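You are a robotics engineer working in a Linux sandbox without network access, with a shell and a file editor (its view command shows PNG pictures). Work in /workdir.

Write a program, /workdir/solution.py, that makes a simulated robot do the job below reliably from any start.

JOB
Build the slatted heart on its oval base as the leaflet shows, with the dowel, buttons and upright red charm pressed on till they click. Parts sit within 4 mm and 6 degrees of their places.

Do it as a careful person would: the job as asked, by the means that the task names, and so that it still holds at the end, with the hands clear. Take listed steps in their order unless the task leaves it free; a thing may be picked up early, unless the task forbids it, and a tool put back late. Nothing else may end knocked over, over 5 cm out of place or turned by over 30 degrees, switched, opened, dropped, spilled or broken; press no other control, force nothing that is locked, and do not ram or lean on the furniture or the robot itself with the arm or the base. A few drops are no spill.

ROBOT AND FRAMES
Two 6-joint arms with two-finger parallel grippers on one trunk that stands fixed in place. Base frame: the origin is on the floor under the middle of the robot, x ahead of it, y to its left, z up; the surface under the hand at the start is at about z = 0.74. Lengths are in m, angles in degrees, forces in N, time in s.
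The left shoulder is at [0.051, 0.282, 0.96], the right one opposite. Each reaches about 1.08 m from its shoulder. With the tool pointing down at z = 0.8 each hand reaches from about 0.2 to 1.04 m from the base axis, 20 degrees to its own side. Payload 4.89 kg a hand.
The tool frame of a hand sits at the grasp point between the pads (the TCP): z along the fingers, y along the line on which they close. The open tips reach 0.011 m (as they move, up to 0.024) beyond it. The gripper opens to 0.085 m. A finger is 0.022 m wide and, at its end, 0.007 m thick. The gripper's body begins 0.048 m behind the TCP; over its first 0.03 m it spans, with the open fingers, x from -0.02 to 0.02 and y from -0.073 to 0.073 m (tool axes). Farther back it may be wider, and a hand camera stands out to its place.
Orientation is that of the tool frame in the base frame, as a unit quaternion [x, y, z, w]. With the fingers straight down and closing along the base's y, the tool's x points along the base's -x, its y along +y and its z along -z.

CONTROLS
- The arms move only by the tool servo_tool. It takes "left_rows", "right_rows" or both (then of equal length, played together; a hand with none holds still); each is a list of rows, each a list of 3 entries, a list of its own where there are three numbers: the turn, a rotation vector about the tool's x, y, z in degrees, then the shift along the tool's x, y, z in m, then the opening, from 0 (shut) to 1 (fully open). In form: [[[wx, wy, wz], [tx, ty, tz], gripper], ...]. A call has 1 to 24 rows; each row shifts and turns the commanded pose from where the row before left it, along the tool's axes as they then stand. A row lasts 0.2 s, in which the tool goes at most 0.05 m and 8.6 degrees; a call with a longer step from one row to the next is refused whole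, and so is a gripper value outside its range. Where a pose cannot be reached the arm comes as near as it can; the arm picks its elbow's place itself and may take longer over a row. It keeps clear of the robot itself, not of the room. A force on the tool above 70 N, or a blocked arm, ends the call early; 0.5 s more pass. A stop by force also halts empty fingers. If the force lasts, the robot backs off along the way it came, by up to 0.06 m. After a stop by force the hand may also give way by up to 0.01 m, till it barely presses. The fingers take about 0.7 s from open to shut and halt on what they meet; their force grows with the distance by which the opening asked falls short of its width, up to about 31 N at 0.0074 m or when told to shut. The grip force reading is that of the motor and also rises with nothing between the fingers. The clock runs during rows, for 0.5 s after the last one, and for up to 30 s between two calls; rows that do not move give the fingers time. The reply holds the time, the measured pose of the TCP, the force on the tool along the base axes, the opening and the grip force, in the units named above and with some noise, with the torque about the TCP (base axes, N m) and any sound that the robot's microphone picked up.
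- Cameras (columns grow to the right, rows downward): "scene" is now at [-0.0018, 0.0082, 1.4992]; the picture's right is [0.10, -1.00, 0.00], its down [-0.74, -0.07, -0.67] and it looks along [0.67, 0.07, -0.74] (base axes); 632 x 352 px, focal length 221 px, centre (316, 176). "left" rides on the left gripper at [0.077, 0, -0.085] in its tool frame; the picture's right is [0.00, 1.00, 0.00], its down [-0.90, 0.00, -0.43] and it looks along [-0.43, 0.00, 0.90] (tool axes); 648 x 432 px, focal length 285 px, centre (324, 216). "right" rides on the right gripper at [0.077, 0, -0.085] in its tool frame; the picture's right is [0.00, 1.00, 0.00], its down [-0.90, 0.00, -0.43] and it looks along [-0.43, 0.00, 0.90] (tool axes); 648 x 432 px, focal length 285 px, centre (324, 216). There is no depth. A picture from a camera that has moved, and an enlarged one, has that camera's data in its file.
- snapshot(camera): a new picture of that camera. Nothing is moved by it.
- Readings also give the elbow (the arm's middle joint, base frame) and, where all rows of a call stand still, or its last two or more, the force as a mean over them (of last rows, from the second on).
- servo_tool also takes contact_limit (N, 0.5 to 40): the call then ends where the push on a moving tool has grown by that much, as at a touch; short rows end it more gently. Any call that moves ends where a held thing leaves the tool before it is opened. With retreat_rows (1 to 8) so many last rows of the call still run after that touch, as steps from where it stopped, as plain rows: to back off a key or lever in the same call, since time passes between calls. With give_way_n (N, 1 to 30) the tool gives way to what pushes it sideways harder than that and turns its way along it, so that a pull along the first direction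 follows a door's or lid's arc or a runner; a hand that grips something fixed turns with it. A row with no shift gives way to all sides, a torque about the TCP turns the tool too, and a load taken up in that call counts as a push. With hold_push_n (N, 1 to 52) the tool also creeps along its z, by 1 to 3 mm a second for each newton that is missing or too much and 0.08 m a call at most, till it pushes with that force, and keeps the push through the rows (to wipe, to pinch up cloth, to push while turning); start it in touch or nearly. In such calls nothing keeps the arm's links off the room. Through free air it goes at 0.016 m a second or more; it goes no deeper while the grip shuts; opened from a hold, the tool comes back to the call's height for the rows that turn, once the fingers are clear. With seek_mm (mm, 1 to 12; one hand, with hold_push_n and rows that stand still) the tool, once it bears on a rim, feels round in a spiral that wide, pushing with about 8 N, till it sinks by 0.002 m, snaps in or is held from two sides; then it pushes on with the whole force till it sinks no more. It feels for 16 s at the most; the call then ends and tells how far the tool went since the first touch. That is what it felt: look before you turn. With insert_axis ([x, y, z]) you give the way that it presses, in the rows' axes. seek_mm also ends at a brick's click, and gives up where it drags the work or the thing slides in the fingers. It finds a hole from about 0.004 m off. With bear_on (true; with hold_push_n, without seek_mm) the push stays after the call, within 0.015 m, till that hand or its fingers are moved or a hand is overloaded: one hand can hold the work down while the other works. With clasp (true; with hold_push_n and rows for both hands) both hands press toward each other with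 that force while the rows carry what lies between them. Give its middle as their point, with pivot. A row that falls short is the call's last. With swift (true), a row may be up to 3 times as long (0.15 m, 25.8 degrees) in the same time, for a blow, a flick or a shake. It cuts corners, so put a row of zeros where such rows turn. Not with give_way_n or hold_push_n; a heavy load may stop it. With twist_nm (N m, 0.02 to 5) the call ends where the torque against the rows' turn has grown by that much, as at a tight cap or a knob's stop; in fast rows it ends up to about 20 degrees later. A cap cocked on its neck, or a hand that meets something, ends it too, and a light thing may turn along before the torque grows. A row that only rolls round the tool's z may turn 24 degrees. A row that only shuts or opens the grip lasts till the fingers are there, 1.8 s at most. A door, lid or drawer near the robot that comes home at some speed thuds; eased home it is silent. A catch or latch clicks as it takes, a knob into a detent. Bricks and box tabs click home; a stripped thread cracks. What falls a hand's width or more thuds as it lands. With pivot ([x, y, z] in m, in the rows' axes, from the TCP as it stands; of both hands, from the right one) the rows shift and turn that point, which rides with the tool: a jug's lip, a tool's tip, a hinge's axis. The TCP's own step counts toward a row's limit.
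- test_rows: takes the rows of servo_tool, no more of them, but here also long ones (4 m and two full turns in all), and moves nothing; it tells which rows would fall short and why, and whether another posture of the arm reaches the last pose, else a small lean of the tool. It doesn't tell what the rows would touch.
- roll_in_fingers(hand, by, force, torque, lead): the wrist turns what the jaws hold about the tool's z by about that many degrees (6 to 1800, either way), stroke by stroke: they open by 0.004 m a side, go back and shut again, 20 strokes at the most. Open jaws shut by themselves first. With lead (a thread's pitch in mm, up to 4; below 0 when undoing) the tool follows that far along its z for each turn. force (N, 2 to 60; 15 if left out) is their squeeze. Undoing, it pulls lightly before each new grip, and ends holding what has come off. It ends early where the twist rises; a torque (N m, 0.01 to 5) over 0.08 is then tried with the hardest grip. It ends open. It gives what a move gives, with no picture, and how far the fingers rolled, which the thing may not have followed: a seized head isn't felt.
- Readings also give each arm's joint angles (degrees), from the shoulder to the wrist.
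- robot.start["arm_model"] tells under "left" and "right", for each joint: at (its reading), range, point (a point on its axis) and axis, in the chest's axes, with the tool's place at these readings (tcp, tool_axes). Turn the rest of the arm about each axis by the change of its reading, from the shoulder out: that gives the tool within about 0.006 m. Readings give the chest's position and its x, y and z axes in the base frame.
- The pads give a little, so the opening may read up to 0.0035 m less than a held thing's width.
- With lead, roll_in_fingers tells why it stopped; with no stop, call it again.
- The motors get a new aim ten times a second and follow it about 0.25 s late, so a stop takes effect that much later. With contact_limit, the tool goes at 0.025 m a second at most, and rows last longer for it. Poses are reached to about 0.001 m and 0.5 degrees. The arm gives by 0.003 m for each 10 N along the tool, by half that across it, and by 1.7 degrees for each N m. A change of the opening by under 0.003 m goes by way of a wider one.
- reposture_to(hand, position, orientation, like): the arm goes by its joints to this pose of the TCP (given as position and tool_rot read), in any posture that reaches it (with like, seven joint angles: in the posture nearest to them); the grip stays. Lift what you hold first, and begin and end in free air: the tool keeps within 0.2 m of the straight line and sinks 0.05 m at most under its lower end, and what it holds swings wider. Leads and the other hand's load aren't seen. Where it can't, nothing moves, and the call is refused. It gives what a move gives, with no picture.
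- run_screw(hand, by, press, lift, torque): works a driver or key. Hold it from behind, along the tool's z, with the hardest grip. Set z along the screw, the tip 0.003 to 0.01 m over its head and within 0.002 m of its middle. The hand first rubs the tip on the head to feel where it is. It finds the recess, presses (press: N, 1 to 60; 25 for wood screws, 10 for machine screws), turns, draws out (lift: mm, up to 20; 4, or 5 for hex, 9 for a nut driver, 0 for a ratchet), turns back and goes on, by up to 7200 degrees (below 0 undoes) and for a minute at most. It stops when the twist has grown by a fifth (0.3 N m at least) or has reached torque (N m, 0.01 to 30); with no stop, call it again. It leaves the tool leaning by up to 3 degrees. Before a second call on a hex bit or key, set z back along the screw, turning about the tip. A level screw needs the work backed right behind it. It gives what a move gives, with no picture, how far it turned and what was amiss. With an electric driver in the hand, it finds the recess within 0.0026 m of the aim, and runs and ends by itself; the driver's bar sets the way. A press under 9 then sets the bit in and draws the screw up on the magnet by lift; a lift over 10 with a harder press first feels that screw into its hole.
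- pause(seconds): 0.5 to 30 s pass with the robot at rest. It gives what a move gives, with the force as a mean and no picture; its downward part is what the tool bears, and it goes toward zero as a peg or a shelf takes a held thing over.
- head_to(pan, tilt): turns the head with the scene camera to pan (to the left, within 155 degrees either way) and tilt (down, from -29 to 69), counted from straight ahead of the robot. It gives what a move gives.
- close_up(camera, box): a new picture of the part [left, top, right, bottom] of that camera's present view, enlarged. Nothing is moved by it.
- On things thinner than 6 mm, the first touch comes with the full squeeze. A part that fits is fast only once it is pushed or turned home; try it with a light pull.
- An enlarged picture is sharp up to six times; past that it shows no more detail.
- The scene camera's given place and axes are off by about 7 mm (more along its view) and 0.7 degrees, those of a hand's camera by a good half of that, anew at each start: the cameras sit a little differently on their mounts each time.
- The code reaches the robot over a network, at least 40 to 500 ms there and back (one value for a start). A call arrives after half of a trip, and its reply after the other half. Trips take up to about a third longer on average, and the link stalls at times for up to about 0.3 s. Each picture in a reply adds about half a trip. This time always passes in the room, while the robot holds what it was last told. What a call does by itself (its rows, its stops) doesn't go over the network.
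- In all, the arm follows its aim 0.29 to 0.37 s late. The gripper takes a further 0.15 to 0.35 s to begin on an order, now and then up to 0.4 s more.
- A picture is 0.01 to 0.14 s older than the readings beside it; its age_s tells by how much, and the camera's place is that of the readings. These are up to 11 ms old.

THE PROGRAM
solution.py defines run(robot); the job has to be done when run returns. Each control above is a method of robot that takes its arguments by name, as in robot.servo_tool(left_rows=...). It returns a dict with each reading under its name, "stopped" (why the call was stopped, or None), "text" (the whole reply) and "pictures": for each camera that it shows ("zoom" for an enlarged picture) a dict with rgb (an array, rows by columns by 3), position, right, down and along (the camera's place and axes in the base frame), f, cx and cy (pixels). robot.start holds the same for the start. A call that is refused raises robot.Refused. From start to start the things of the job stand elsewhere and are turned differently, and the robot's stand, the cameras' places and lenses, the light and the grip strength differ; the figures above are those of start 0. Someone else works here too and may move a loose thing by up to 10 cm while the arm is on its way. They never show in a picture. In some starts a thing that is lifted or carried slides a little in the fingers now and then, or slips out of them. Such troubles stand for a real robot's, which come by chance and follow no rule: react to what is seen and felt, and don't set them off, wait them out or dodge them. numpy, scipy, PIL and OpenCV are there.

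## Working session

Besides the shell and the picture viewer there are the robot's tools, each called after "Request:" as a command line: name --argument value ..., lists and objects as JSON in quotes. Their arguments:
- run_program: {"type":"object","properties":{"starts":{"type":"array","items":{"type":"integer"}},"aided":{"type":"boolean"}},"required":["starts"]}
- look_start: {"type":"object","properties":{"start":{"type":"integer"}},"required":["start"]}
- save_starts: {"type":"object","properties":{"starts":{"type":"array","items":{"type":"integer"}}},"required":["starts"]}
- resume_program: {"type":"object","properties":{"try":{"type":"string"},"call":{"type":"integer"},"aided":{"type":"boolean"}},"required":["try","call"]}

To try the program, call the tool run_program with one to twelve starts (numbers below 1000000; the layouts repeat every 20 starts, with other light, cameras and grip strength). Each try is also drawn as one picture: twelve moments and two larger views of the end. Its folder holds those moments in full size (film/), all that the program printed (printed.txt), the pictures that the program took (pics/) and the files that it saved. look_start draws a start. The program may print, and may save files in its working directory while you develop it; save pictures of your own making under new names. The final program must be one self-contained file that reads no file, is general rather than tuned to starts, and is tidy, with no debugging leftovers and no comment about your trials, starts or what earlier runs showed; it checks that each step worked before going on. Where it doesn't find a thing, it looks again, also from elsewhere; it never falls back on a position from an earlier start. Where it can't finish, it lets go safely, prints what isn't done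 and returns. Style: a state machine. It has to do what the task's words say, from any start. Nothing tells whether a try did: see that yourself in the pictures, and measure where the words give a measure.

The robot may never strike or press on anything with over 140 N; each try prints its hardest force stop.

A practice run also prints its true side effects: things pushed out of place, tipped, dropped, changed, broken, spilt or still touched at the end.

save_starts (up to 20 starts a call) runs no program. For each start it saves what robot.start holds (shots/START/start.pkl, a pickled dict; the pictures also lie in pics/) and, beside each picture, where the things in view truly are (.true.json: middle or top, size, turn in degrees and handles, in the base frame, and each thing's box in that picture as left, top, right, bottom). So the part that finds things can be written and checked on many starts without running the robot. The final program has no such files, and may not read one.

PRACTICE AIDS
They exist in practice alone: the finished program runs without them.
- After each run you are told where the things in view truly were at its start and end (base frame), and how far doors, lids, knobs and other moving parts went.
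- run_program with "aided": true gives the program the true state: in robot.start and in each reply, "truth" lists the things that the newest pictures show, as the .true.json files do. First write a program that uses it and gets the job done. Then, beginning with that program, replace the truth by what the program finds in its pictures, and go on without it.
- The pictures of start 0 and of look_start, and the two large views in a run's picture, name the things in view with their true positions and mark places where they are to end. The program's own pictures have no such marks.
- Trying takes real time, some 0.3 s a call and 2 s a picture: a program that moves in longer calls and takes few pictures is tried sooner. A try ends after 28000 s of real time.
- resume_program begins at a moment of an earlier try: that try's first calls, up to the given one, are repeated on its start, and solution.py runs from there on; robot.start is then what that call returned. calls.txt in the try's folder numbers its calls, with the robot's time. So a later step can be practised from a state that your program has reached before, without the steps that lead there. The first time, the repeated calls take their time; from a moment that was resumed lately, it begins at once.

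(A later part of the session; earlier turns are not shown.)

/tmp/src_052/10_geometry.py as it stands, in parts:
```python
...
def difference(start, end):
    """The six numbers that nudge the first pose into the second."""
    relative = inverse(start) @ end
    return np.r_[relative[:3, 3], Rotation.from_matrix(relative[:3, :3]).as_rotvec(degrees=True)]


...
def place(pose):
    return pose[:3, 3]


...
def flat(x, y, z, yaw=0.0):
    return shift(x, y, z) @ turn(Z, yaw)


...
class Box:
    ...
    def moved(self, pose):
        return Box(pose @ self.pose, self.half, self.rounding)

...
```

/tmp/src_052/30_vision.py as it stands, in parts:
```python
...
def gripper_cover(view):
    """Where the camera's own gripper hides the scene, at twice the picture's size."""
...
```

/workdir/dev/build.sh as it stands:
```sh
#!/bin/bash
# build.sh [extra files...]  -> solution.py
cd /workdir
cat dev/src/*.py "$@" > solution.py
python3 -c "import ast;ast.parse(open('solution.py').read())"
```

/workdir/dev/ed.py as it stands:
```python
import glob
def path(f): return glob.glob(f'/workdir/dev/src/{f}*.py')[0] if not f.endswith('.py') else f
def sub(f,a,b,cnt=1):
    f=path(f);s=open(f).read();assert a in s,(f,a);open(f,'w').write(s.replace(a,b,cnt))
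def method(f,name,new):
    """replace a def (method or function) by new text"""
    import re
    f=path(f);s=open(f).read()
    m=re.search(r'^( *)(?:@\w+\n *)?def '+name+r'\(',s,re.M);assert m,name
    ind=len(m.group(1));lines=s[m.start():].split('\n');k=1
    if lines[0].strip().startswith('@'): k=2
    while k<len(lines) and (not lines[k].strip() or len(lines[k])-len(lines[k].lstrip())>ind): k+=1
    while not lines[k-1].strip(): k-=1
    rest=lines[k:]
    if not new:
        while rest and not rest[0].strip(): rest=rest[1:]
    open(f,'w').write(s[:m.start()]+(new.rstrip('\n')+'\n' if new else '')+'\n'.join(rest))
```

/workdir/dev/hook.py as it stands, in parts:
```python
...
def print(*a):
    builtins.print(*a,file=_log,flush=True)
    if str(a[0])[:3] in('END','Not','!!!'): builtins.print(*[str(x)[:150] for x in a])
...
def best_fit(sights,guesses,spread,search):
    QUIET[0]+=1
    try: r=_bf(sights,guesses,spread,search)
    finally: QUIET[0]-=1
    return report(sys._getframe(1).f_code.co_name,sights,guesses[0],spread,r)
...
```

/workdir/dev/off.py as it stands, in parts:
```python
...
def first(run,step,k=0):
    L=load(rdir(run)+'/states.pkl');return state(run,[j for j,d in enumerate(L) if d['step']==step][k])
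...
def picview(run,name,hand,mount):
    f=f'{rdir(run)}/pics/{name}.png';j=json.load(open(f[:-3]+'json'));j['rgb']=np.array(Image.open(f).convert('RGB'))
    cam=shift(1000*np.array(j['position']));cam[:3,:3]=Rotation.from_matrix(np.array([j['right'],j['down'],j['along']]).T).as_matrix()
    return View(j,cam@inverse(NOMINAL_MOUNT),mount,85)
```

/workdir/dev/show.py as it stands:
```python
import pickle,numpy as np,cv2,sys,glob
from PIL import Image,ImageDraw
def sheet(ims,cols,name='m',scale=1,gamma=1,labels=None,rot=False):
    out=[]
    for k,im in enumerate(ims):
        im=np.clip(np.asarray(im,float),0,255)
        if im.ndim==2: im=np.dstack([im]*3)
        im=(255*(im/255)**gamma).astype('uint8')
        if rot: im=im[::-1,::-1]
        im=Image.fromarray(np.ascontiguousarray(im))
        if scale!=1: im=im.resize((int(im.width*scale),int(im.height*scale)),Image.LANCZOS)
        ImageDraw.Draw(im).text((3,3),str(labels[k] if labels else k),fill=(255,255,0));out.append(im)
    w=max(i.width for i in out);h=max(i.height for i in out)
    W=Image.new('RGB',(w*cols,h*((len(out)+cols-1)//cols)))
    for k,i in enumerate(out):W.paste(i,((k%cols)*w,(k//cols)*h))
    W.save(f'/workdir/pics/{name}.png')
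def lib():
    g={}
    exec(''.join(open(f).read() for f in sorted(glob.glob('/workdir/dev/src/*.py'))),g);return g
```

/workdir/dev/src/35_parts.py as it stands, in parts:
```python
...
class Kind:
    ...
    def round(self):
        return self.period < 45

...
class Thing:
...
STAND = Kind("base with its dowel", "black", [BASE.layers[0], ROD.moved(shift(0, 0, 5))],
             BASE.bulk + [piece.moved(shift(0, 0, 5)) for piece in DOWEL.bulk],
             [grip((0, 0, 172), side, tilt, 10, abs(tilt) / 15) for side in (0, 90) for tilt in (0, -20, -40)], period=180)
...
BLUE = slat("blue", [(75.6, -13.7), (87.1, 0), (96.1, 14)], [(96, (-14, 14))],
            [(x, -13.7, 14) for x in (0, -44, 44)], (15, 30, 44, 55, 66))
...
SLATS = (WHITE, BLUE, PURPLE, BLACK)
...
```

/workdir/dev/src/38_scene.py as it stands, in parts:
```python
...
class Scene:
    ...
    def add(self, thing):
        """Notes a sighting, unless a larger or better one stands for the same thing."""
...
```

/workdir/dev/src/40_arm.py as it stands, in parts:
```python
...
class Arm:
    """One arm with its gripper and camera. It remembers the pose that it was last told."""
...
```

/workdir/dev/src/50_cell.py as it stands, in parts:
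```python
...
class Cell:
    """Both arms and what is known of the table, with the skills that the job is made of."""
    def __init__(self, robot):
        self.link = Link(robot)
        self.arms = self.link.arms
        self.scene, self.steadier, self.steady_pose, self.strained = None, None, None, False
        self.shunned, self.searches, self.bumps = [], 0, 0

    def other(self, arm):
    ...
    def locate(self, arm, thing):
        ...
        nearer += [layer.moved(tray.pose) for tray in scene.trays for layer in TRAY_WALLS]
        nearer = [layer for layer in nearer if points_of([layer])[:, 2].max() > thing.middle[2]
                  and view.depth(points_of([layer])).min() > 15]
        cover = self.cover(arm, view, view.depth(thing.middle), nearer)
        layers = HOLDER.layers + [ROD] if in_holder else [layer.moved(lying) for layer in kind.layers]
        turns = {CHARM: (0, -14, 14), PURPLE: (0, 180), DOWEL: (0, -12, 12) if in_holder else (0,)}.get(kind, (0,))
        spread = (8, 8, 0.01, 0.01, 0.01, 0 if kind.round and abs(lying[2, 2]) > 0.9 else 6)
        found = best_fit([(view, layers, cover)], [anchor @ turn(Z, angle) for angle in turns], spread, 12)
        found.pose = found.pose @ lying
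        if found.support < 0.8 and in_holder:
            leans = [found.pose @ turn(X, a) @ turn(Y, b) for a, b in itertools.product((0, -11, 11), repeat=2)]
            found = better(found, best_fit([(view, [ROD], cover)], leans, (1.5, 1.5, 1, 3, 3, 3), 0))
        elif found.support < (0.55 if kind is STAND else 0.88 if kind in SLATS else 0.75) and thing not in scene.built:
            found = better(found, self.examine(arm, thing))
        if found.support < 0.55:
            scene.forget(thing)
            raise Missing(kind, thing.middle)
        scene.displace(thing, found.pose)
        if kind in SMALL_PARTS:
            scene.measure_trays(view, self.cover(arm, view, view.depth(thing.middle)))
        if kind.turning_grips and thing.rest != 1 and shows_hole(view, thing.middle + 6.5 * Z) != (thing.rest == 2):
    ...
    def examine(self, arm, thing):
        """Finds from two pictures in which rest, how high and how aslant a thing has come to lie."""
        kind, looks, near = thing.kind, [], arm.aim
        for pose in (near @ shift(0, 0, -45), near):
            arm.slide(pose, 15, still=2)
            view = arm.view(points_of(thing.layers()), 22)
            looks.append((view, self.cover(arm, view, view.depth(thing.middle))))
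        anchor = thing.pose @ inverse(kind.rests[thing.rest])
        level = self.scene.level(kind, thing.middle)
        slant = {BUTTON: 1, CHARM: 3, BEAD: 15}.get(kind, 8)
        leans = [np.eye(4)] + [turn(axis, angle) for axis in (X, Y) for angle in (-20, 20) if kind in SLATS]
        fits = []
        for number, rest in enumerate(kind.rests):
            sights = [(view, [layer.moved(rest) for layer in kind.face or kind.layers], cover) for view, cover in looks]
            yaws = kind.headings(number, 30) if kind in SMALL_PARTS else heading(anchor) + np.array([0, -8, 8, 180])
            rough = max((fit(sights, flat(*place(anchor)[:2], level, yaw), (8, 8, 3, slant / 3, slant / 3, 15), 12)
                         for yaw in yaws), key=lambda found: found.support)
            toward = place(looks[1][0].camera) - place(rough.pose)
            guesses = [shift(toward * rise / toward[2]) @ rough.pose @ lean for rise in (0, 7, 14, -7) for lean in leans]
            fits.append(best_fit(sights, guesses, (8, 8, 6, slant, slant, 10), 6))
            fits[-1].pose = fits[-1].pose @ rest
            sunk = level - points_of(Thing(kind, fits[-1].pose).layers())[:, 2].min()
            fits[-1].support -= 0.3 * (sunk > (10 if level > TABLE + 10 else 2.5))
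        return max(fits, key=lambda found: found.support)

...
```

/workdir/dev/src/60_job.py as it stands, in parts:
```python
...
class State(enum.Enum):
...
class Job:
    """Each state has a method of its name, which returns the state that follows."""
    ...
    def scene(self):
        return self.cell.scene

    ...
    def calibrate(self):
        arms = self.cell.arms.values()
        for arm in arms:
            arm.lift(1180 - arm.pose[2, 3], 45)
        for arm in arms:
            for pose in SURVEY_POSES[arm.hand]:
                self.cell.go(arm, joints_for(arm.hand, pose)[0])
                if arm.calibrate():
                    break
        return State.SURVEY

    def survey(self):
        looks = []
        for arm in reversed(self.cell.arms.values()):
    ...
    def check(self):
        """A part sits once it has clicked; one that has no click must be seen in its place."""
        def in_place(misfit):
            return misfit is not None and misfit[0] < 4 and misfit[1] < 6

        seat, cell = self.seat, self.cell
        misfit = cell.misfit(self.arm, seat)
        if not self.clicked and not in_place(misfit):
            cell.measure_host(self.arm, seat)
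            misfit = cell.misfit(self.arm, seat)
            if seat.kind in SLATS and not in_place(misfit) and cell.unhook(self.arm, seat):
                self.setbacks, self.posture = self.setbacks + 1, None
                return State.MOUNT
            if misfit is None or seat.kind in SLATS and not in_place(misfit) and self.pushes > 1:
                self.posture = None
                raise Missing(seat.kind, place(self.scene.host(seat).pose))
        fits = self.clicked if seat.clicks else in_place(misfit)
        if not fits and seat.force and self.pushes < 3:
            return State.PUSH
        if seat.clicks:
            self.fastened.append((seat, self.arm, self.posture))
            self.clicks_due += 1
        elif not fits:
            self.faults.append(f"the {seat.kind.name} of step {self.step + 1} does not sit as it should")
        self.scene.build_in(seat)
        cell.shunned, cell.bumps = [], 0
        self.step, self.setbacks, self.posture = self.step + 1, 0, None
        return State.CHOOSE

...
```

View /workdir/pics/m.png

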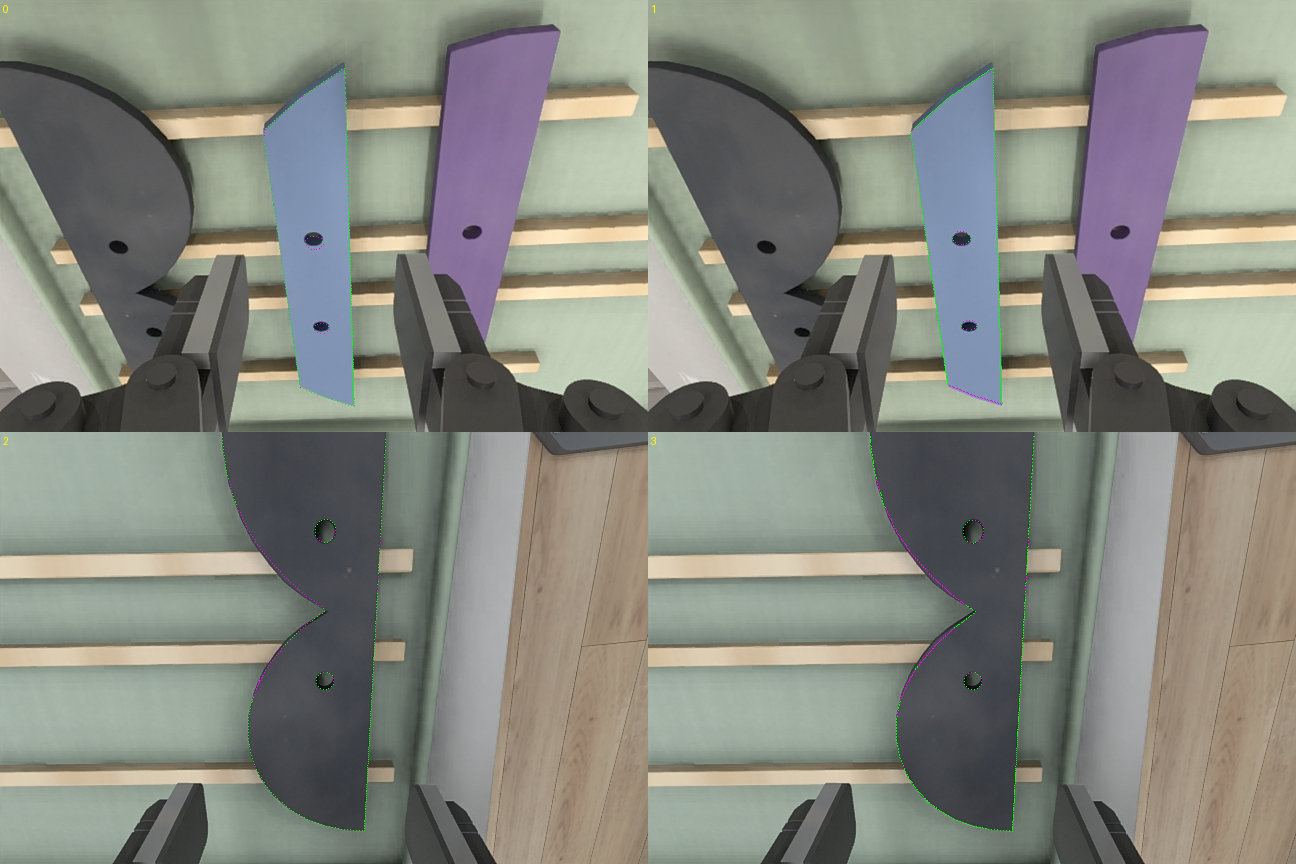

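```bash
cd /workdir; cat > /tmp/e3.py <<'E'
exec(open('/workdir/dev/ed.py').read())
sub('50','''        elif found.support < (0.55 if kind is STAND else 0.88 if kind in SLATS else 0.75) and thing not in scene.built:''',
'''        elif found.support < convincing and thing not in scene.built:''')
sub('50','''        found.pose = found.pose @ lying
''','''        found.pose = found.pose @ lying
        convincing = 0.55 if kind is STAND else 0.9 if kind in SLATS and self.wary else 0.75
''')
sub('50','''        self.shunned, self.searches, self.bumps = [], 0, 0
''','''        self.shunned, self.searches, self.bumps, self.wary = [], 0, 0, False
''')
sub('60','''        cell.shunned, cell.bumps = [], 0
''','''        cell.shunned, cell.bumps, cell.wary = [], 0, False
''')
sub('60','''            return State.SURVEY
        if not isinstance(trouble, Missing):
''','''            return State.SURVEY
        cell.wary = True
        if not isinstance(trouble, Missing):
''')
sub('50','''            sights = [(view, [layer.moved(rest) for layer in kind.face or kind.layers], cover) for view, cover in looks]
''','''            sights, faces = ([(view, [layer.moved(rest) for layer in layers], cover) for view, cover in looks]
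                             for layers in (kind.layers, kind.face or kind.layers))
''')
sub('50','''            fits.append(best_fit(sights, guesses, (8, 8, 6, slant, slant, 10), 6))''','''            fits.append(best_fit(faces, guesses, (8, 8, 6, slant, slant, 10), 6))''')
E
python3 /tmp/e3.py
cat > dev/inj2.py <<'E'
# ---- injected faults: every slat is let go once while it is carried
import random
INJ=dict(done=set(),armed=False)
_mv=Cell.move
def mv(self,arm,joints):
    if arm.held in SLATS and arm.held not in INJ['done'] and INJ.get('mounting'):
        INJ['done'].add(arm.held);INJ['armed']=arm
    try: return _mv(self,arm,joints)
    finally: INJ['armed']=False
Cell.move=mv
_fo=Arm.follow
def fo(self,poses,still=0,**o):
    poses=list(poses)
    if INJ['armed'] is self and len(poses)>3:
        INJ['armed']=False;k=int(len(poses)*.7*random.random()**2)
        if k: _fo(self,poses[:k])
        print('INJECT drop',self.held.name,k,len(poses),place(self.pose).round())
        self.opening=self.held_gap+6;_fo(self,poses[k:k+4],still=2);self.opening=0;_fo(self,[],still=1)
        return 'it left the tool'
    return _fo(self,poses,still,**o)
Arm.follow=fo
_mo=Job.mount
def mo(self):
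    INJ['mounting']=True
    try: return _mo(self)
    finally: INJ['mounting']=False
Job.mount=mo
_ch=Job.choose
def ch(self):
    if self.step==9: return State.GIVE_UP
    return _ch(self)
Job.choose=ch
E
dev/build.sh dev/hook.py dev/inj2.py; python3 -c "import solution"; rm -f log.txt
cat > /tmp/t4.py <<'E'
exec(open('/workdir/dev/off.py').read())
run='054_74'
s,d=first(run,6,-1)
mount=d['arms']['left']['mount']
for names in (('348_zoom','350_zoom'),('368_zoom','370_zoom'),('377_zoom','379_zoom')):
    vs=[picview(run,n,'left',mount) for n in names]
    class A:
        aim=np.eye(4)
        def slide(s,*a,**k): pass
        def view(s,*a): return vs.pop(0)
    c=object.__new__(Cell);c.scene=s;c.cover=lambda arm,v,d:gripper_cover(v)
    th=Thing(BLUE,flat(438,232,753,-141));t=time.time()
    r=c.examine(A(),th);print(r.support,place(r.pose),difference(th.pose,r.pose),time.time()-t)
E
python3 /tmp/t4.py
```

```text
0.9952941176470588 [438.73 232.66 756.25] [ -0.98  -0.06   3.25 -11.4   -2.08  -0.84] 2.144609212875366
0.9943365695792881 [437.22 231.5  756.1 ] [  0.92  -0.1    3.1  -11.14  -1.86  -1.25] 2.0564966201782227
0.9952830188679245 [437.33 231.64 756.07] [  0.75  -0.14   3.07 -11.13  -1.89  -1.27] 2.3959133625030518
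```

Request:
run_program --starts '[2,3,4,7,10,15,17,18,21,25,28,33]'

```text
start 2: the program ran to its end; ended at 997 s after 568 calls; force stops 0; side effects: none; picture: runs/055_start2/film.png
truly, at the start (base frame, m): oval base middle [0.35, 0.04, 0.749], turned -114.0 degrees; large bead middle [0.529, -0.273, 0.757], turned -139.0 degrees; large bead middle [0.245, -0.251, 0.752], turned -105.0 degrees; large bead middle [0.441, -0.198, 0.757], turned -83.0 degrees; batten frame middle [0.568, 0.017, 0.756], turned 1.0 degrees; white slat middle [0.513, 0.317, 0.756], turned -93.0 degrees; blue slat middle [0.378, 0.322, 0.756], turned -93.0 degrees; purple slat middle [0.438, 0.32, 0.76], turned -93.0 degrees; black slat middle [0.308, 0.326, 0.756], turned -93.0 degrees; square dowel middle [0.55, -0.39, 0.844], turned -90.0 degrees; wooden button middle [0.55, -0.421, 0.752], turned 138.0 degrees; wooden button middle [0.64, -0.383, 0.747], turned -10.0 degrees; wooden button middle [0.539, -0.111, 0.747], turned -94.0 degrees; red heart charm middle [0.546, -0.213, 0.751], turned 33.0 degrees; slat tray middle [0.413, 0.321, 0.748], turned -93.0 degrees; heart leaflet middle [0.778, 0.053, 0.873], turned -102.0 degrees
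truly, at the end (base frame, m): oval base middle [0.536, 0.057, 0.749], turned -88.0 degrees; large bead middle [0.535, 0.057, 0.8], turned -130.0 degrees; large bead middle [0.536, 0.057, 0.823], turned -162.0 degrees; large bead middle [0.535, 0.057, 0.777], turned -85.0 degrees; batten frame middle [0.529, 0.057, 0.953], turned -88.0 degrees; white slat middle [0.525, 0.056, 0.873], turned -88.0 degrees; blue slat middle [0.524, 0.057, 0.926], turned 92.0 degrees; purple slat middle [0.527, 0.056, 0.965], turned 92.0 degrees; black slat middle [0.523, 0.057, 1.016], turned -88.0 degrees; square dowel middle [0.536, 0.057, 0.844], turned -178.0 degrees; wooden button middle [0.549, -0.426, 0.752], turned 137.0 degrees; wooden button middle [0.509, -0.148, 0.747], turned 112.0 degrees; wooden button middle [0.64, -0.383, 0.747], turned -10.0 degrees; wooden button middle [0.44, -0.374, 0.752], turned 78.0 degrees; wooden button middle [0.329, -0.266, 0.752], turned 45.0 degrees; wooden button middle [0.55, -0.112, 0.747], turned -73.0 degrees
Not done: button, button, button, button, button, button, button, button, charm.
END step 9 clicks 1 calls 568 t 997.3

start 3: the program ran to its end; ended at 615 s after 287 calls; force stops 0; side effects: none; picture: runs/055_start3/film.png
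truly, at the start (base frame, m): oval base middle [0.811, 0.024, 0.749], turned 171.0 degrees; large bead middle [1.027, -0.421, 0.752], turned -35.0 degrees; large bead middle [0.594, -0.315, 0.752], turned 67.0 degrees; large bead middle [0.729, -0.227, 0.757], turned -54.0 degrees; batten frame middle [0.84, -0.17, 0.761], turned -90.0 degrees; white slat middle [0.88, 0.362, 0.756], turned -98.0 degrees; blue slat middle [0.746, 0.38, 0.756], turned -98.0 degrees; purple slat middle [0.778, 0.161, 0.747], turned 8.0 degrees; black slat middle [0.676, 0.389, 0.756], turned -98.0 degrees; square dowel middle [0.9, -0.34, 0.844], turned -90.0 degrees; wooden button middle [0.691, -0.286, 0.752], turned 127.0 degrees; wooden button middle [0.825, -0.333, 0.752], turned -23.0 degrees; wooden button middle [0.683, 0.055, 0.747], turned -21.0 degrees; wooden button middle [0.865, -0.262, 0.752], turned -155.0 degrees; wooden button middle [0.656, -0.333, 0.752], turned 137.0 degrees; wooden button middle [0.778, -0.357, 0.752], turned 77.0 degrees
truly, at the end (base frame, m): oval base middle [0.646, 0.029, 0.749], turned 90.0 degrees; large bead middle [0.646, 0.028, 0.823], turned 55.0 degrees; large bead middle [0.646, 0.029, 0.8], turned 142.0 degrees; large bead middle [0.645, 0.029, 0.777], turned -40.0 degrees; batten frame middle [0.639, 0.03, 0.953], turned -90.0 degrees; white slat middle [0.722, 0.05, 0.754], turned -102.0 degrees; blue slat middle [0.746, 0.38, 0.756], turned -98.0 degrees; purple slat middle [0.778, 0.161, 0.747], turned 8.0 degrees; black slat middle [0.676, 0.389, 0.756], turned -98.0 degrees; square dowel middle [0.646, 0.029, 0.844], turned -90.0 degrees; wooden button middle [0.691, -0.286, 0.752], turned 127.0 degrees; wooden button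 middle [0.825, -0.333, 0.752], turned -23.0 degrees; wooden button middle [0.686, -0.195, 0.752], turned -36.0 degrees; wooden button middle [0.865, -0.262, 0.752], turned -155.0 degrees; wooden button middle [0.656, -0.333, 0.752], turned 137.0 degrees; wooden button middle [0.778, -0.357, 0.752], turned 77.0 degrees
Not done: white slat, blue slat, purple slat, black slat, button, button, button, button, button, button, button, button, charm.
END step 5 clicks 1 calls 287 t 614.4

start 4: the program ran to its end; ended at 1653 s after 763 calls; force stops 0; side effects: sh blue on the floor; picture: runs/055_start4/film.png
truly, at the start (base frame, m): oval base middle [0.846, 0.048, 0.749], turned -87.0 degrees; large bead middle [0.911, -0.081, 0.752], turned -31.0 degrees; large bead middle [0.702, -0.43, 0.752], turned 64.0 degrees; large bead middle [1.056, -0.256, 0.752], turned -119.0 degrees; batten frame middle [0.679, -0.02, 0.756], turned -104.0 degrees; white slat middle [0.886, 0.347, 0.756], turned -103.0 degrees; blue slat middle [0.754, 0.377, 0.756], turned -103.0 degrees; purple slat middle [0.813, 0.363, 0.76], turned -103.0 degrees; black slat middle [0.685, 0.392, 0.756], turned -103.0 degrees; square dowel middle [0.9, -0.34, 0.844], turned -90.0 degrees; wooden button middle [0.956, -0.013, 0.747], turned 111.0 degrees; wooden button middle [0.734, -0.327, 0.752], turned 178.0 degrees; wooden button middle [0.603, -0.244, 0.747], turned -117.0 degrees; wooden button middle [0.644, -0.36, 0.752], turned 66.0 degrees; wooden button middle [0.691, 0.096, 0.747], turned 23.0 degrees; wooden button middle [0.763, -0.12, 0.752], turned 177.0 degrees
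truly, at the end (base frame, m): oval base middle [0.651, 0.034, 0.749], turned -89.0 degrees; large bead middle [0.651, 0.034, 0.8], turned -44.0 degrees; large bead middle [0.651, 0.034, 0.777], turned -125.0 degrees; large bead middle [0.651, 0.034, 0.823], turned -59.0 degrees; batten frame middle [0.644, 0.033, 0.953], turned -89.0 degrees; white slat middle [0.639, 0.034, 0.874], turned 91.0 degrees; blue slat middle [0.449, 0.409, 0.003], turned 44.0 degrees; purple slat middle [0.813, 0.363, 0.76], turned -103.0 degrees; black slat middle [0.685, 0.392, 0.756], turned -103.0 degrees; square dowel middle [0.651, 0.034, 0.844], turned 1.0 degrees; wooden button middle [0.956, -0.013, 0.747], turned 111.0 degrees; wooden button middle [0.734, -0.327, 0.752], turned 178.0 degrees; wooden button middle [0.603, -0.244, 0.747], turned -117.0 degrees; wooden button middle [0.644, -0.36, 0.752], turned 66.0 degrees; wooden button middle [0.746, -0.046, 0.747], turned 7.0 degrees; wooden button middle [0.763, -0.12, 0.752], turned 177.0 degrees
Not done: blue slat, purple slat, black slat, button, button, button, button, button, button, button, button, charm.
END step 6 clicks 1 calls 763 t 1652.5

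start 7: the program ran to its end; ended at 1125 s after 627 calls; force stops 0; side effects: none; picture: runs/055_start7/film.png
truly, at the start (base frame, m): oval base middle [0.797, 0.008, 0.749], turned -176.0 degrees; large bead middle [0.674, -0.273, 0.757], turned -79.0 degrees; large bead middle [0.822, -0.4, 0.752], turned -173.0 degrees; large bead middle [0.55, 0.013, 0.752], turned -62.0 degrees; batten frame middle [0.712, -0.157, 0.761], turned 83.0 degrees; white slat middle [0.799, 0.335, 0.756], turned -94.0 degrees; blue slat middle [0.664, 0.345, 0.756], turned -94.0 degrees; purple slat middle [0.725, 0.34, 0.76], turned -94.0 degrees; black slat middle [0.594, 0.35, 0.756], turned -94.0 degrees; square dowel middle [0.8, -0.34, 0.844], turned -90.0 degrees; wooden button middle [0.598, 0.061, 0.747], turned -158.0 degrees; wooden button middle [0.701, -0.485, 0.747], turned -125.0 degrees; wooden button middle [0.718, -0.4, 0.747], turned 162.0 degrees; wooden button middle [0.662, 0.037, 0.747], turned 153.0 degrees; wooden button middle [0.664, -0.008, 0.747], turned 0.0 degrees; wooden button middle [0.649, -0.231, 0.752], turned 27.0 degrees
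truly, at the end (base frame, m): oval base middle [0.596, 0.09, 0.749], turned -90.0 degrees; large bead middle [0.596, 0.09, 0.8], turned -62.0 degrees; large bead middle [0.596, 0.09, 0.823], turned 8.0 degrees; large bead middle [0.596, 0.09, 0.777], turned -2.0 degrees; batten frame middle [0.588, 0.091, 0.953], turned -90.0 degrees; white slat middle [0.583, 0.091, 0.873], turned -90.0 degrees; blue slat middle [0.583, 0.091, 0.926], turned 90.0 degrees; purple slat middle [0.586, 0.091, 0.965], turned 90.0 degrees; black slat middle [0.582, 0.091, 1.016], turned -90.0 degrees; square dowel middle [0.596, 0.09, 0.844], turned 90.0 degrees; wooden button middle [0.587, -0.224, 0.752], turned -171.0 degrees; wooden button middle [0.701, -0.485, 0.747], turned -125.0 degrees; wooden button middle [0.718, -0.4, 0.747], turned 162.0 degrees; wooden button middle [0.617, -0.046, 0.747], turned 152.0 degrees; wooden button middle [0.664, -0.008, 0.747], turned 0.0 degrees; wooden button middle [0.649, -0.231, 0.752], turned 27.0 degrees
Not done: button, button, button, button, button, button, button, button, charm.
END step 9 clicks 1 calls 627 t 1124.7

start 10: the program ran to its end; ended at 762 s after 458 calls; force stops 0; side effects: none; picture: runs/055_start10/film.png
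truly, at the start (base frame, m): oval base middle [0.528, 0.156, 0.749], turned -72.0 degrees; large bead middle [0.62, 0.004, 0.752], turned -16.0 degrees; large bead middle [0.55, -0.206, 0.757], turned 167.0 degrees; large bead middle [0.391, 0.14, 0.752], turned 126.0 degrees; batten frame middle [0.277, 0.171, 0.756], turned 173.0 degrees; white slat middle [0.548, 0.422, 0.756], turned -91.0 degrees; blue slat middle [0.413, 0.424, 0.756], turned -91.0 degrees; purple slat middle [0.473, 0.423, 0.76], turned -91.0 degrees; black slat middle [0.342, 0.425, 0.756], turned -91.0 degrees; square dowel middle [0.55, -0.29, 0.844], turned -90.0 degrees; wooden button middle [0.46, -0.194, 0.752], turned -94.0 degrees; wooden button middle [0.427, -0.389, 0.747], turned 92.0 degrees; wooden button middle [0.462, -0.299, 0.752], turned 162.0 degrees; wooden button middle [0.416, -0.316, 0.752], turned -9.0 degrees; wooden button middle [0.243, -0.262, 0.747], turned -22.0 degrees; wooden button middle [0.289, -0.312, 0.752], turned -128.0 degrees
truly, at the end (base frame, m): oval base middle [0.553, 0.162, 0.749], turned -90.0 degrees; large bead middle [0.553, 0.162, 0.8], turned -17.0 degrees; large bead middle [0.553, 0.163, 0.777], turned 163.0 degrees; large bead middle [0.552, 0.161, 0.823], turned 121.0 degrees; batten frame middle [0.546, 0.163, 0.953], turned -90.0 degrees; white slat middle [0.541, 0.162, 0.873], turned -90.0 degrees; blue slat middle [0.539, 0.163, 0.926], turned -90.0 degrees; purple slat middle [0.537, 0.162, 0.965], turned -90.0 degrees; black slat middle [0.54, 0.162, 1.016], turned -90.0 degrees; square dowel middle [0.553, 0.162, 0.844], turned 90.0 degrees; wooden button middle [0.46, -0.194, 0.752], turned -94.0 degrees; wooden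 button middle [0.427, -0.389, 0.747], turned 92.0 degrees; wooden button middle [0.462, -0.299, 0.752], turned 162.0 degrees; wooden button middle [0.416, -0.316, 0.752], turned -9.0 degrees; wooden button middle [0.243, -0.262, 0.747], turned -22.0 degrees; wooden button middle [0.289, -0.312, 0.752], turned -127.0 degrees
Not done: button, button, button, button, button, button, button, button, charm.
END step 9 clicks 1 calls 458 t 762.0

start 15: the program ran to its end; ended at 1248 s after 625 calls; force stops 0; side effects: none; picture: runs/055_start15/film.png
truly, at the start (base frame, m): oval base middle [0.543, 0.013, 0.749], turned -86.0 degrees; large bead middle [0.39, -0.349, 0.757], turned -168.0 degrees; large bead middle [0.398, -0.42, 0.752], turned 156.0 degrees; large bead middle [0.278, -0.065, 0.752], turned -144.0 degrees; batten frame middle [0.492, -0.216, 0.761], turned -27.0 degrees; white slat middle [0.545, 0.38, 0.756], turned -91.0 degrees; blue slat middle [0.297, 0.116, 0.743], turned -84.0 degrees; purple slat middle [0.47, 0.381, 0.76], turned -91.0 degrees; black slat middle [0.339, 0.383, 0.756], turned -91.0 degrees; square dowel middle [0.55, -0.34, 0.844], turned -90.0 degrees; wooden button middle [0.371, 0.127, 0.747], turned -33.0 degrees; wooden button middle [0.44, -0.013, 0.747], turned -81.0 degrees; wooden button middle [0.608, -0.142, 0.747], turned 55.0 degrees; wooden button middle [0.253, -0.262, 0.747], turned 24.0 degrees; wooden button middle [0.417, -0.08, 0.747], turned 131.0 degrees; wooden button middle [0.392, 0.056, 0.747], turned 116.0 degrees
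truly, at the end (base frame, m): oval base middle [0.549, 0.117, 0.749], turned -89.0 degrees; large bead middle [0.549, 0.118, 0.8], turned -169.0 degrees; large bead middle [0.549, 0.117, 0.823], turned 18.0 degrees; large bead middle [0.549, 0.117, 0.777], turned -133.0 degrees; batten frame middle [0.541, 0.117, 0.953], turned -89.0 degrees; white slat middle [0.538, 0.116, 0.873], turned -89.0 degrees; blue slat middle [0.537, 0.117, 0.926], turned -89.0 degrees; purple slat middle [0.528, 0.116, 0.965], turned -89.0 degrees; black slat middle [0.535, 0.117, 1.016], turned 91.0 degrees; square dowel middle [0.549, 0.117, 0.844], turned 91.0 degrees; wooden button middle [0.37, 0.12, 0.747], turned -35.0 degrees; wooden button middle [0.44, -0.013, 0.747], turned -81.0 degrees; wooden button middle [0.608, -0.142, 0.747], turned 55.0 degrees; wooden button middle [0.253, -0.262, 0.747], turned 24.0 degrees; wooden button middle [0.417, -0.08, 0.747], turned 131.0 degrees; wooden button middle [0.392, 0.056, 0.747], turned 116.0 degrees
Not done: button, button, button, button, button, button, button, button, charm.
END step 9 clicks 1 calls 625 t 1248.1

start 17: the program ran to its end; ended at 841 s after 464 calls; force stops 0; side effects: none; picture: runs/055_start17/film.png
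truly, at the start (base frame, m): oval base middle [0.615, -0.116, 0.749], turned 174.0 degrees; large bead middle [0.368, -0.219, 0.752], turned -129.0 degrees; large bead middle [0.572, -0.227, 0.752], turned 124.0 degrees; large bead middle [0.378, -0.299, 0.757], turned 47.0 degrees; batten frame middle [0.54, -0.32, 0.761], turned -90.0 degrees; white slat middle [0.573, 0.126, 0.756], turned -89.0 degrees; blue slat middle [0.438, 0.125, 0.756], turned -89.0 degrees; purple slat middle [0.498, 0.125, 0.76], turned -89.0 degrees; black slat middle [0.367, 0.124, 0.756], turned -89.0 degrees; square dowel middle [0.6, -0.49, 0.844], turned -90.0 degrees; wooden button middle [0.688, -0.418, 0.747], turned 45.0 degrees; wooden button middle [0.481, -0.469, 0.752], turned -40.0 degrees; wooden button middle [0.464, -0.146, 0.747], turned 46.0 degrees; wooden button middle [0.295, -0.083, 0.747], turned 5.0 degrees; wooden button middle [0.478, -0.105, 0.747], turned -84.0 degrees; wooden button middle [0.419, -0.22, 0.747], turned 124.0 degrees
truly, at the end (base frame, m): oval base middle [0.558, -0.133, 0.749], turned 90.0 degrees; large bead middle [0.558, -0.134, 0.823], turned -144.0 degrees; large bead middle [0.558, -0.133, 0.777], turned 102.0 degrees; large bead middle [0.558, -0.134, 0.8], turned 30.0 degrees; batten frame middle [0.551, -0.134, 0.953], turned -90.0 degrees; white slat middle [0.225, -0.076, 0.049], turned 73.0 degrees; blue slat middle [0.438, 0.124, 0.756], turned -89.0 degrees; purple slat middle [0.507, 0.121, 0.76], turned -90.0 degrees; black slat middle [0.367, 0.124, 0.756], turned -89.0 degrees; square dowel middle [0.558, -0.133, 0.844], turned 0.0 degrees; wooden button middle [0.688, -0.418, 0.747], turned 45.0 degrees; wooden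 button middle [0.481, -0.469, 0.752], turned -40.0 degrees; wooden button middle [0.464, -0.146, 0.747], turned 46.0 degrees; wooden button middle [0.317, -0.537, 0.747], turned -111.0 degrees; wooden button middle [0.295, -0.083, 0.747], turned 5.0 degrees; wooden button middle [0.347, -0.11, 0.747], turned 25.0 degrees
Not done: white slat, blue slat, purple slat, black slat, button, button, button, button, button, button, button, button, charm.
END step 5 clicks 1 calls 464 t 841.2

start 18: the program ran to its end; ended at 1138 s after 615 calls; force stops 0; side effects: none; picture: runs/055_start18/film.png
truly, at the start (base frame, m): oval base middle [0.574, -0.023, 0.749], turned 177.0 degrees; large bead middle [0.633, -0.5, 0.752], turned -87.0 degrees; large bead middle [0.336, -0.149, 0.752], turned 172.0 degrees; large bead middle [0.731, -0.381, 0.752], turned 97.0 degrees; batten frame middle [0.484, -0.261, 0.761], turned 99.0 degrees; white slat middle [0.584, 0.269, 0.756], turned -79.0 degrees; blue slat middle [0.451, 0.244, 0.756], turned -79.0 degrees; purple slat middle [0.511, 0.255, 0.76], turned -79.0 degrees; black slat middle [0.382, 0.231, 0.756], turned -79.0 degrees; square dowel middle [0.6, -0.44, 0.844], turned -90.0 degrees; wooden button middle [0.432, -0.028, 0.747], turned -96.0 degrees; wooden button middle [0.425, -0.065, 0.747], turned -162.0 degrees; wooden button middle [0.438, -0.45, 0.752], turned 159.0 degrees; wooden button middle [0.619, -0.156, 0.747], turned -23.0 degrees; wooden button middle [0.629, -0.275, 0.752], turned -116.0 degrees; red heart charm middle [0.604, -0.369, 0.751], turned -127.0 degrees
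truly, at the end (base frame, m): oval base middle [0.561, -0.001, 0.749], turned 91.0 degrees; large bead middle [0.561, -0.002, 0.823], turned 97.0 degrees; large bead middle [0.561, -0.002, 0.777], turned -167.0 degrees; large bead middle [0.562, -0.001, 0.8], turned 114.0 degrees; batten frame middle [0.554, -0.001, 0.953], turned -89.0 degrees; white slat middle [0.55, -0.002, 0.873], turned -89.0 degrees; blue slat middle [0.549, -0.001, 0.926], turned -89.0 degrees; purple slat middle [0.545, -0.002, 0.965], turned -89.0 degrees; black slat middle [0.548, -0.001, 1.016], turned -89.0 degrees; square dowel middle [0.561, -0.001, 0.844], turned 1.0 degrees; wooden button middle [0.356, -0.017, 0.747], turned 153.0 degrees; wooden button middle [0.432, -0.028, 0.747], turned -96.0 degrees; wooden button middle [0.425, -0.065, 0.747], turned -162.0 degrees; wooden button middle [0.437, -0.45, 0.752], turned 159.0 degrees; wooden button middle [0.296, -0.293, 0.747], turned 129.0 degrees; wooden button middle [0.619, -0.156, 0.747], turned -23.0 degrees
Not done: button, button, button, button, button, button, button, button, charm.
END step 9 clicks 1 calls 615 t 1138.0

start 21: the program ran to its end; ended at 803 s after 389 calls; force stops 0; side effects: none; picture: runs/055_start21/film.png
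truly, at the start (base frame, m): oval base middle [0.539, -0.024, 0.749], turned 157.0 degrees; large bead middle [0.396, -0.379, 0.757], turned 121.0 degrees; large bead middle [0.71, -0.335, 0.752], turned 114.0 degrees; large bead middle [0.568, -0.332, 0.757], turned 120.0 degrees; batten frame middle [0.322, -0.074, 0.756], turned -91.0 degrees; white slat middle [0.509, 0.293, 0.756], turned -91.0 degrees; blue slat middle [0.373, 0.296, 0.756], turned -91.0 degrees; purple slat middle [0.434, 0.295, 0.76], turned -91.0 degrees; black slat middle [0.303, 0.297, 0.756], turned -91.0 degrees; square dowel middle [0.55, -0.39, 0.844], turned -90.0 degrees; wooden button middle [0.413, -0.242, 0.752], turned 144.0 degrees; wooden button middle [0.572, -0.172, 0.752], turned -135.0 degrees; wooden button middle [0.431, -0.466, 0.747], turned 135.0 degrees; wooden button middle [0.444, -0.378, 0.752], turned 28.0 degrees; wooden button middle [0.399, -0.302, 0.752], turned 10.0 degrees; wooden button middle [0.648, -0.302, 0.747], turned 68.0 degrees
truly, at the end (base frame, m): oval base middle [0.552, 0.043, 0.749], turned 90.0 degrees; large bead middle [0.553, 0.043, 0.777], turned 81.0 degrees; large bead middle [0.552, 0.043, 0.8], turned 125.0 degrees; large bead middle [0.552, 0.043, 0.823], turned -151.0 degrees; batten frame middle [0.545, 0.043, 0.953], turned -90.0 degrees; white slat middle [0.54, 0.042, 0.874], turned -90.0 degrees; blue slat middle [0.418, 0.177, 0.748], turned -1.0 degrees; purple slat middle [0.435, 0.3, 0.76], turned -88.0 degrees; black slat middle [0.303, 0.297, 0.756], turned -91.0 degrees; square dowel middle [0.552, 0.043, 0.844], turned 0.0 degrees; wooden button middle [0.413, -0.242, 0.752], turned 144.0 degrees; wooden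 button middle [0.554, -0.182, 0.752], turned -128.0 degrees; wooden button middle [0.431, -0.466, 0.747], turned 135.0 degrees; wooden button middle [0.444, -0.378, 0.752], turned 28.0 degrees; wooden button middle [0.399, -0.302, 0.752], turned 10.0 degrees; wooden button middle [0.648, -0.302, 0.747], turned 68.0 degrees
Not done: blue slat, purple slat, black slat, button, button, button, button, button, button, button, button, charm.
END step 6 clicks 1 calls 389 t 803.0

start 25: the program ran to its end; ended at 824 s after 478 calls; force stops 0; side effects: none; picture: runs/055_start25/film.png
truly, at the start (base frame, m): oval base middle [0.643, -0.124, 0.749], turned -103.0 degrees; large bead middle [0.733, -0.269, 0.752], turned -20.0 degrees; large bead middle [0.405, -0.474, 0.757], turned 145.0 degrees; large bead middle [0.508, -0.14, 0.752], turned 124.0 degrees; batten frame middle [0.576, -0.367, 0.761], turned 103.0 degrees; white slat middle [0.641, 0.188, 0.756], turned -90.0 degrees; blue slat middle [0.346, 0.164, 0.743], turned 90.0 degrees; purple slat middle [0.51, 0.025, 0.747], turned 1.0 degrees; black slat middle [0.436, 0.188, 0.756], turned -90.0 degrees; square dowel middle [0.65, -0.49, 0.844], turned -90.0 degrees; wooden button middle [0.84, -0.435, 0.747], turned 162.0 degrees; wooden button middle [0.423, -0.228, 0.747], turned -46.0 degrees; wooden button middle [0.477, -0.045, 0.747], turned 22.0 degrees; wooden button middle [0.532, -0.522, 0.752], turned -176.0 degrees; red heart charm middle [0.745, -0.43, 0.746], turned -176.0 degrees; slat tray middle [0.541, 0.188, 0.748], turned -90.0 degrees
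truly, at the end (base frame, m): oval base middle [0.549, -0.14, 0.749], turned -90.0 degrees; large bead middle [0.548, -0.14, 0.823], turned -18.0 degrees; large bead middle [0.549, -0.141, 0.777], turned 85.0 degrees; large bead middle [0.549, -0.14, 0.8], turned 104.0 degrees; batten frame middle [0.542, -0.14, 0.953], turned -90.0 degrees; white slat middle [0.538, -0.14, 0.873], turned -90.0 degrees; blue slat middle [0.537, -0.14, 0.926], turned -90.0 degrees; purple slat middle [0.537, -0.139, 0.965], turned 90.0 degrees; black slat middle [0.535, -0.139, 1.016], turned -90.0 degrees; square dowel middle [0.549, -0.14, 0.844], turned 90.0 degrees; wooden button middle [0.391, -0.422, 0.752], turned 102.0 degrees; wooden button middle [0.401, -0.345, 0.752], turned 45.0 degrees; wooden button middle [0.84, -0.435, 0.747], turned 162.0 degrees; wooden button middle [0.423, -0.228, 0.747], turned -46.0 degrees; wooden button middle [0.393, -0.021, 0.747], turned -163.0 degrees; wooden button middle [0.381, -0.077, 0.747], turned -39.0 degrees
Not done: button, button, button, button, button, button, button, button, charm.
END step 9 clicks 1 calls 478 t 823.8

start 28: the program ran to its end; ended at 915 s after 499 calls; force stops 0; side effects: none; picture: runs/055_start28/film.png
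truly, at the start (base frame, m): oval base middle [0.602, 0.046, 0.749], turned -89.0 degrees; large bead middle [0.797, -0.206, 0.752], turned -33.0 degrees; large bead middle [0.617, -0.458, 0.752], turned 4.0 degrees; large bead middle [0.553, -0.323, 0.757], turned -117.0 degrees; batten frame middle [0.614, -0.212, 0.761], turned 82.0 degrees; white slat middle [0.625, 0.351, 0.756], turned -95.0 degrees; blue slat middle [0.434, 0.074, 0.743], turned -144.0 degrees; purple slat middle [0.517, 0.33, 0.76], turned 97.0 degrees; black slat middle [0.421, 0.367, 0.756], turned -95.0 degrees; square dowel middle [0.65, -0.34, 0.844], turned -90.0 degrees; wooden button middle [0.517, -0.245, 0.752], turned 82.0 degrees; wooden button middle [0.568, -0.443, 0.747], turned -57.0 degrees; wooden button middle [0.675, -0.291, 0.752], turned 107.0 degrees; wooden button middle [0.589, -0.075, 0.747], turned 65.0 degrees; wooden button middle [0.411, -0.346, 0.752], turned 42.0 degrees; wooden button middle [0.452, -0.353, 0.752], turned 134.0 degrees
truly, at the end (base frame, m): oval base middle [0.55, 0.096, 0.749], turned -92.0 degrees; large bead middle [0.549, 0.096, 0.823], turned -5.0 degrees; large bead middle [0.55, 0.096, 0.8], turned -102.0 degrees; large bead middle [0.55, 0.095, 0.777], turned -151.0 degrees; batten frame middle [0.542, 0.097, 0.953], turned -91.0 degrees; white slat middle [0.539, 0.096, 0.873], turned -91.0 degrees; blue slat middle [0.536, 0.097, 0.926], turned -93.0 degrees; purple slat middle [0.529, 0.097, 0.965], turned -91.0 degrees; black slat middle [0.536, 0.097, 1.016], turned -91.0 degrees; square dowel middle [0.55, 0.096, 0.844], turned -1.0 degrees; wooden button middle [0.517, -0.245, 0.752], turned 82.0 degrees; wooden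 button middle [0.568, -0.443, 0.747], turned -57.0 degrees; wooden button middle [0.675, -0.291, 0.752], turned 108.0 degrees; wooden button middle [0.589, -0.075, 0.747], turned 65.0 degrees; wooden button middle [0.411, -0.346, 0.752], turned 43.0 degrees; wooden button middle [0.452, -0.353, 0.752], turned 134.0 degrees
Not done: button, button, button, button, button, button, button, button, charm.
END step 9 clicks 1 calls 499 t 915.3

start 33: the program ran to its end; ended at 1286 s after 639 calls; force stops 0; side effects: none; picture: runs/055_start33/film.png
truly, at the start (base frame, m): oval base middle [0.518, 0.002, 0.749], turned -95.0 degrees; large bead middle [0.555, -0.318, 0.757], turned -19.0 degrees; large bead middle [0.503, -0.525, 0.752], turned 141.0 degrees; large bead middle [0.357, -0.037, 0.752], turned -127.0 degrees; batten frame middle [0.49, -0.22, 0.761], turned -90.0 degrees; white slat middle [0.519, 0.324, 0.756], turned -91.0 degrees; blue slat middle [0.331, 0.09, 0.743], turned -146.0 degrees; purple slat middle [0.445, 0.326, 0.76], turned -91.0 degrees; black slat middle [0.314, 0.329, 0.756], turned -91.0 degrees; square dowel middle [0.55, -0.39, 0.844], turned -90.0 degrees; wooden button middle [0.57, -0.117, 0.747], turned 17.0 degrees; wooden button middle [0.241, -0.262, 0.747], turned -172.0 degrees; wooden button middle [0.25, -0.35, 0.747], turned 110.0 degrees; wooden button middle [0.377, -0.483, 0.747], turned -133.0 degrees; red heart charm middle [0.246, -0.208, 0.746], turned -76.0 degrees; slat tray middle [0.419, 0.327, 0.748], turned -91.0 degrees
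truly, at the end (base frame, m): oval base middle [0.553, 0.053, 0.749], turned -91.0 degrees; large bead middle [0.552, 0.053, 0.823], turned 14.0 degrees; large bead middle [0.553, 0.053, 0.777], turned 47.0 degrees; large bead middle [0.553, 0.053, 0.8], turned -134.0 degrees; batten frame middle [0.545, 0.054, 0.953], turned -91.0 degrees; white slat middle [0.541, 0.054, 0.873], turned -91.0 degrees; blue slat middle [0.541, 0.054, 0.926], turned -91.0 degrees; purple slat middle [0.535, 0.054, 0.965], turned 94.0 degrees; black slat middle [0.539, 0.054, 1.016], turned -91.0 degrees; square dowel middle [0.553, 0.053, 0.844], turned 89.0 degrees; wooden button middle [0.57, -0.117, 0.747], turned 17.0 degrees; wooden button middle [0.241, -0.262, 0.747], turned -172.0 degrees; wooden button middle [0.354, -0.142, 0.747], turned 164.0 degrees; wooden button middle [0.407, -0.03, 0.747], turned 21.0 degrees; wooden button middle [0.25, -0.35, 0.747], turned 110.0 degrees; wooden button middle [0.431, -0.143, 0.747], turned 34.0 degrees
Not done: button, button, button, button, button, button, button, button, charm.
END step 9 clicks 1 calls 639 t 1286.0
```

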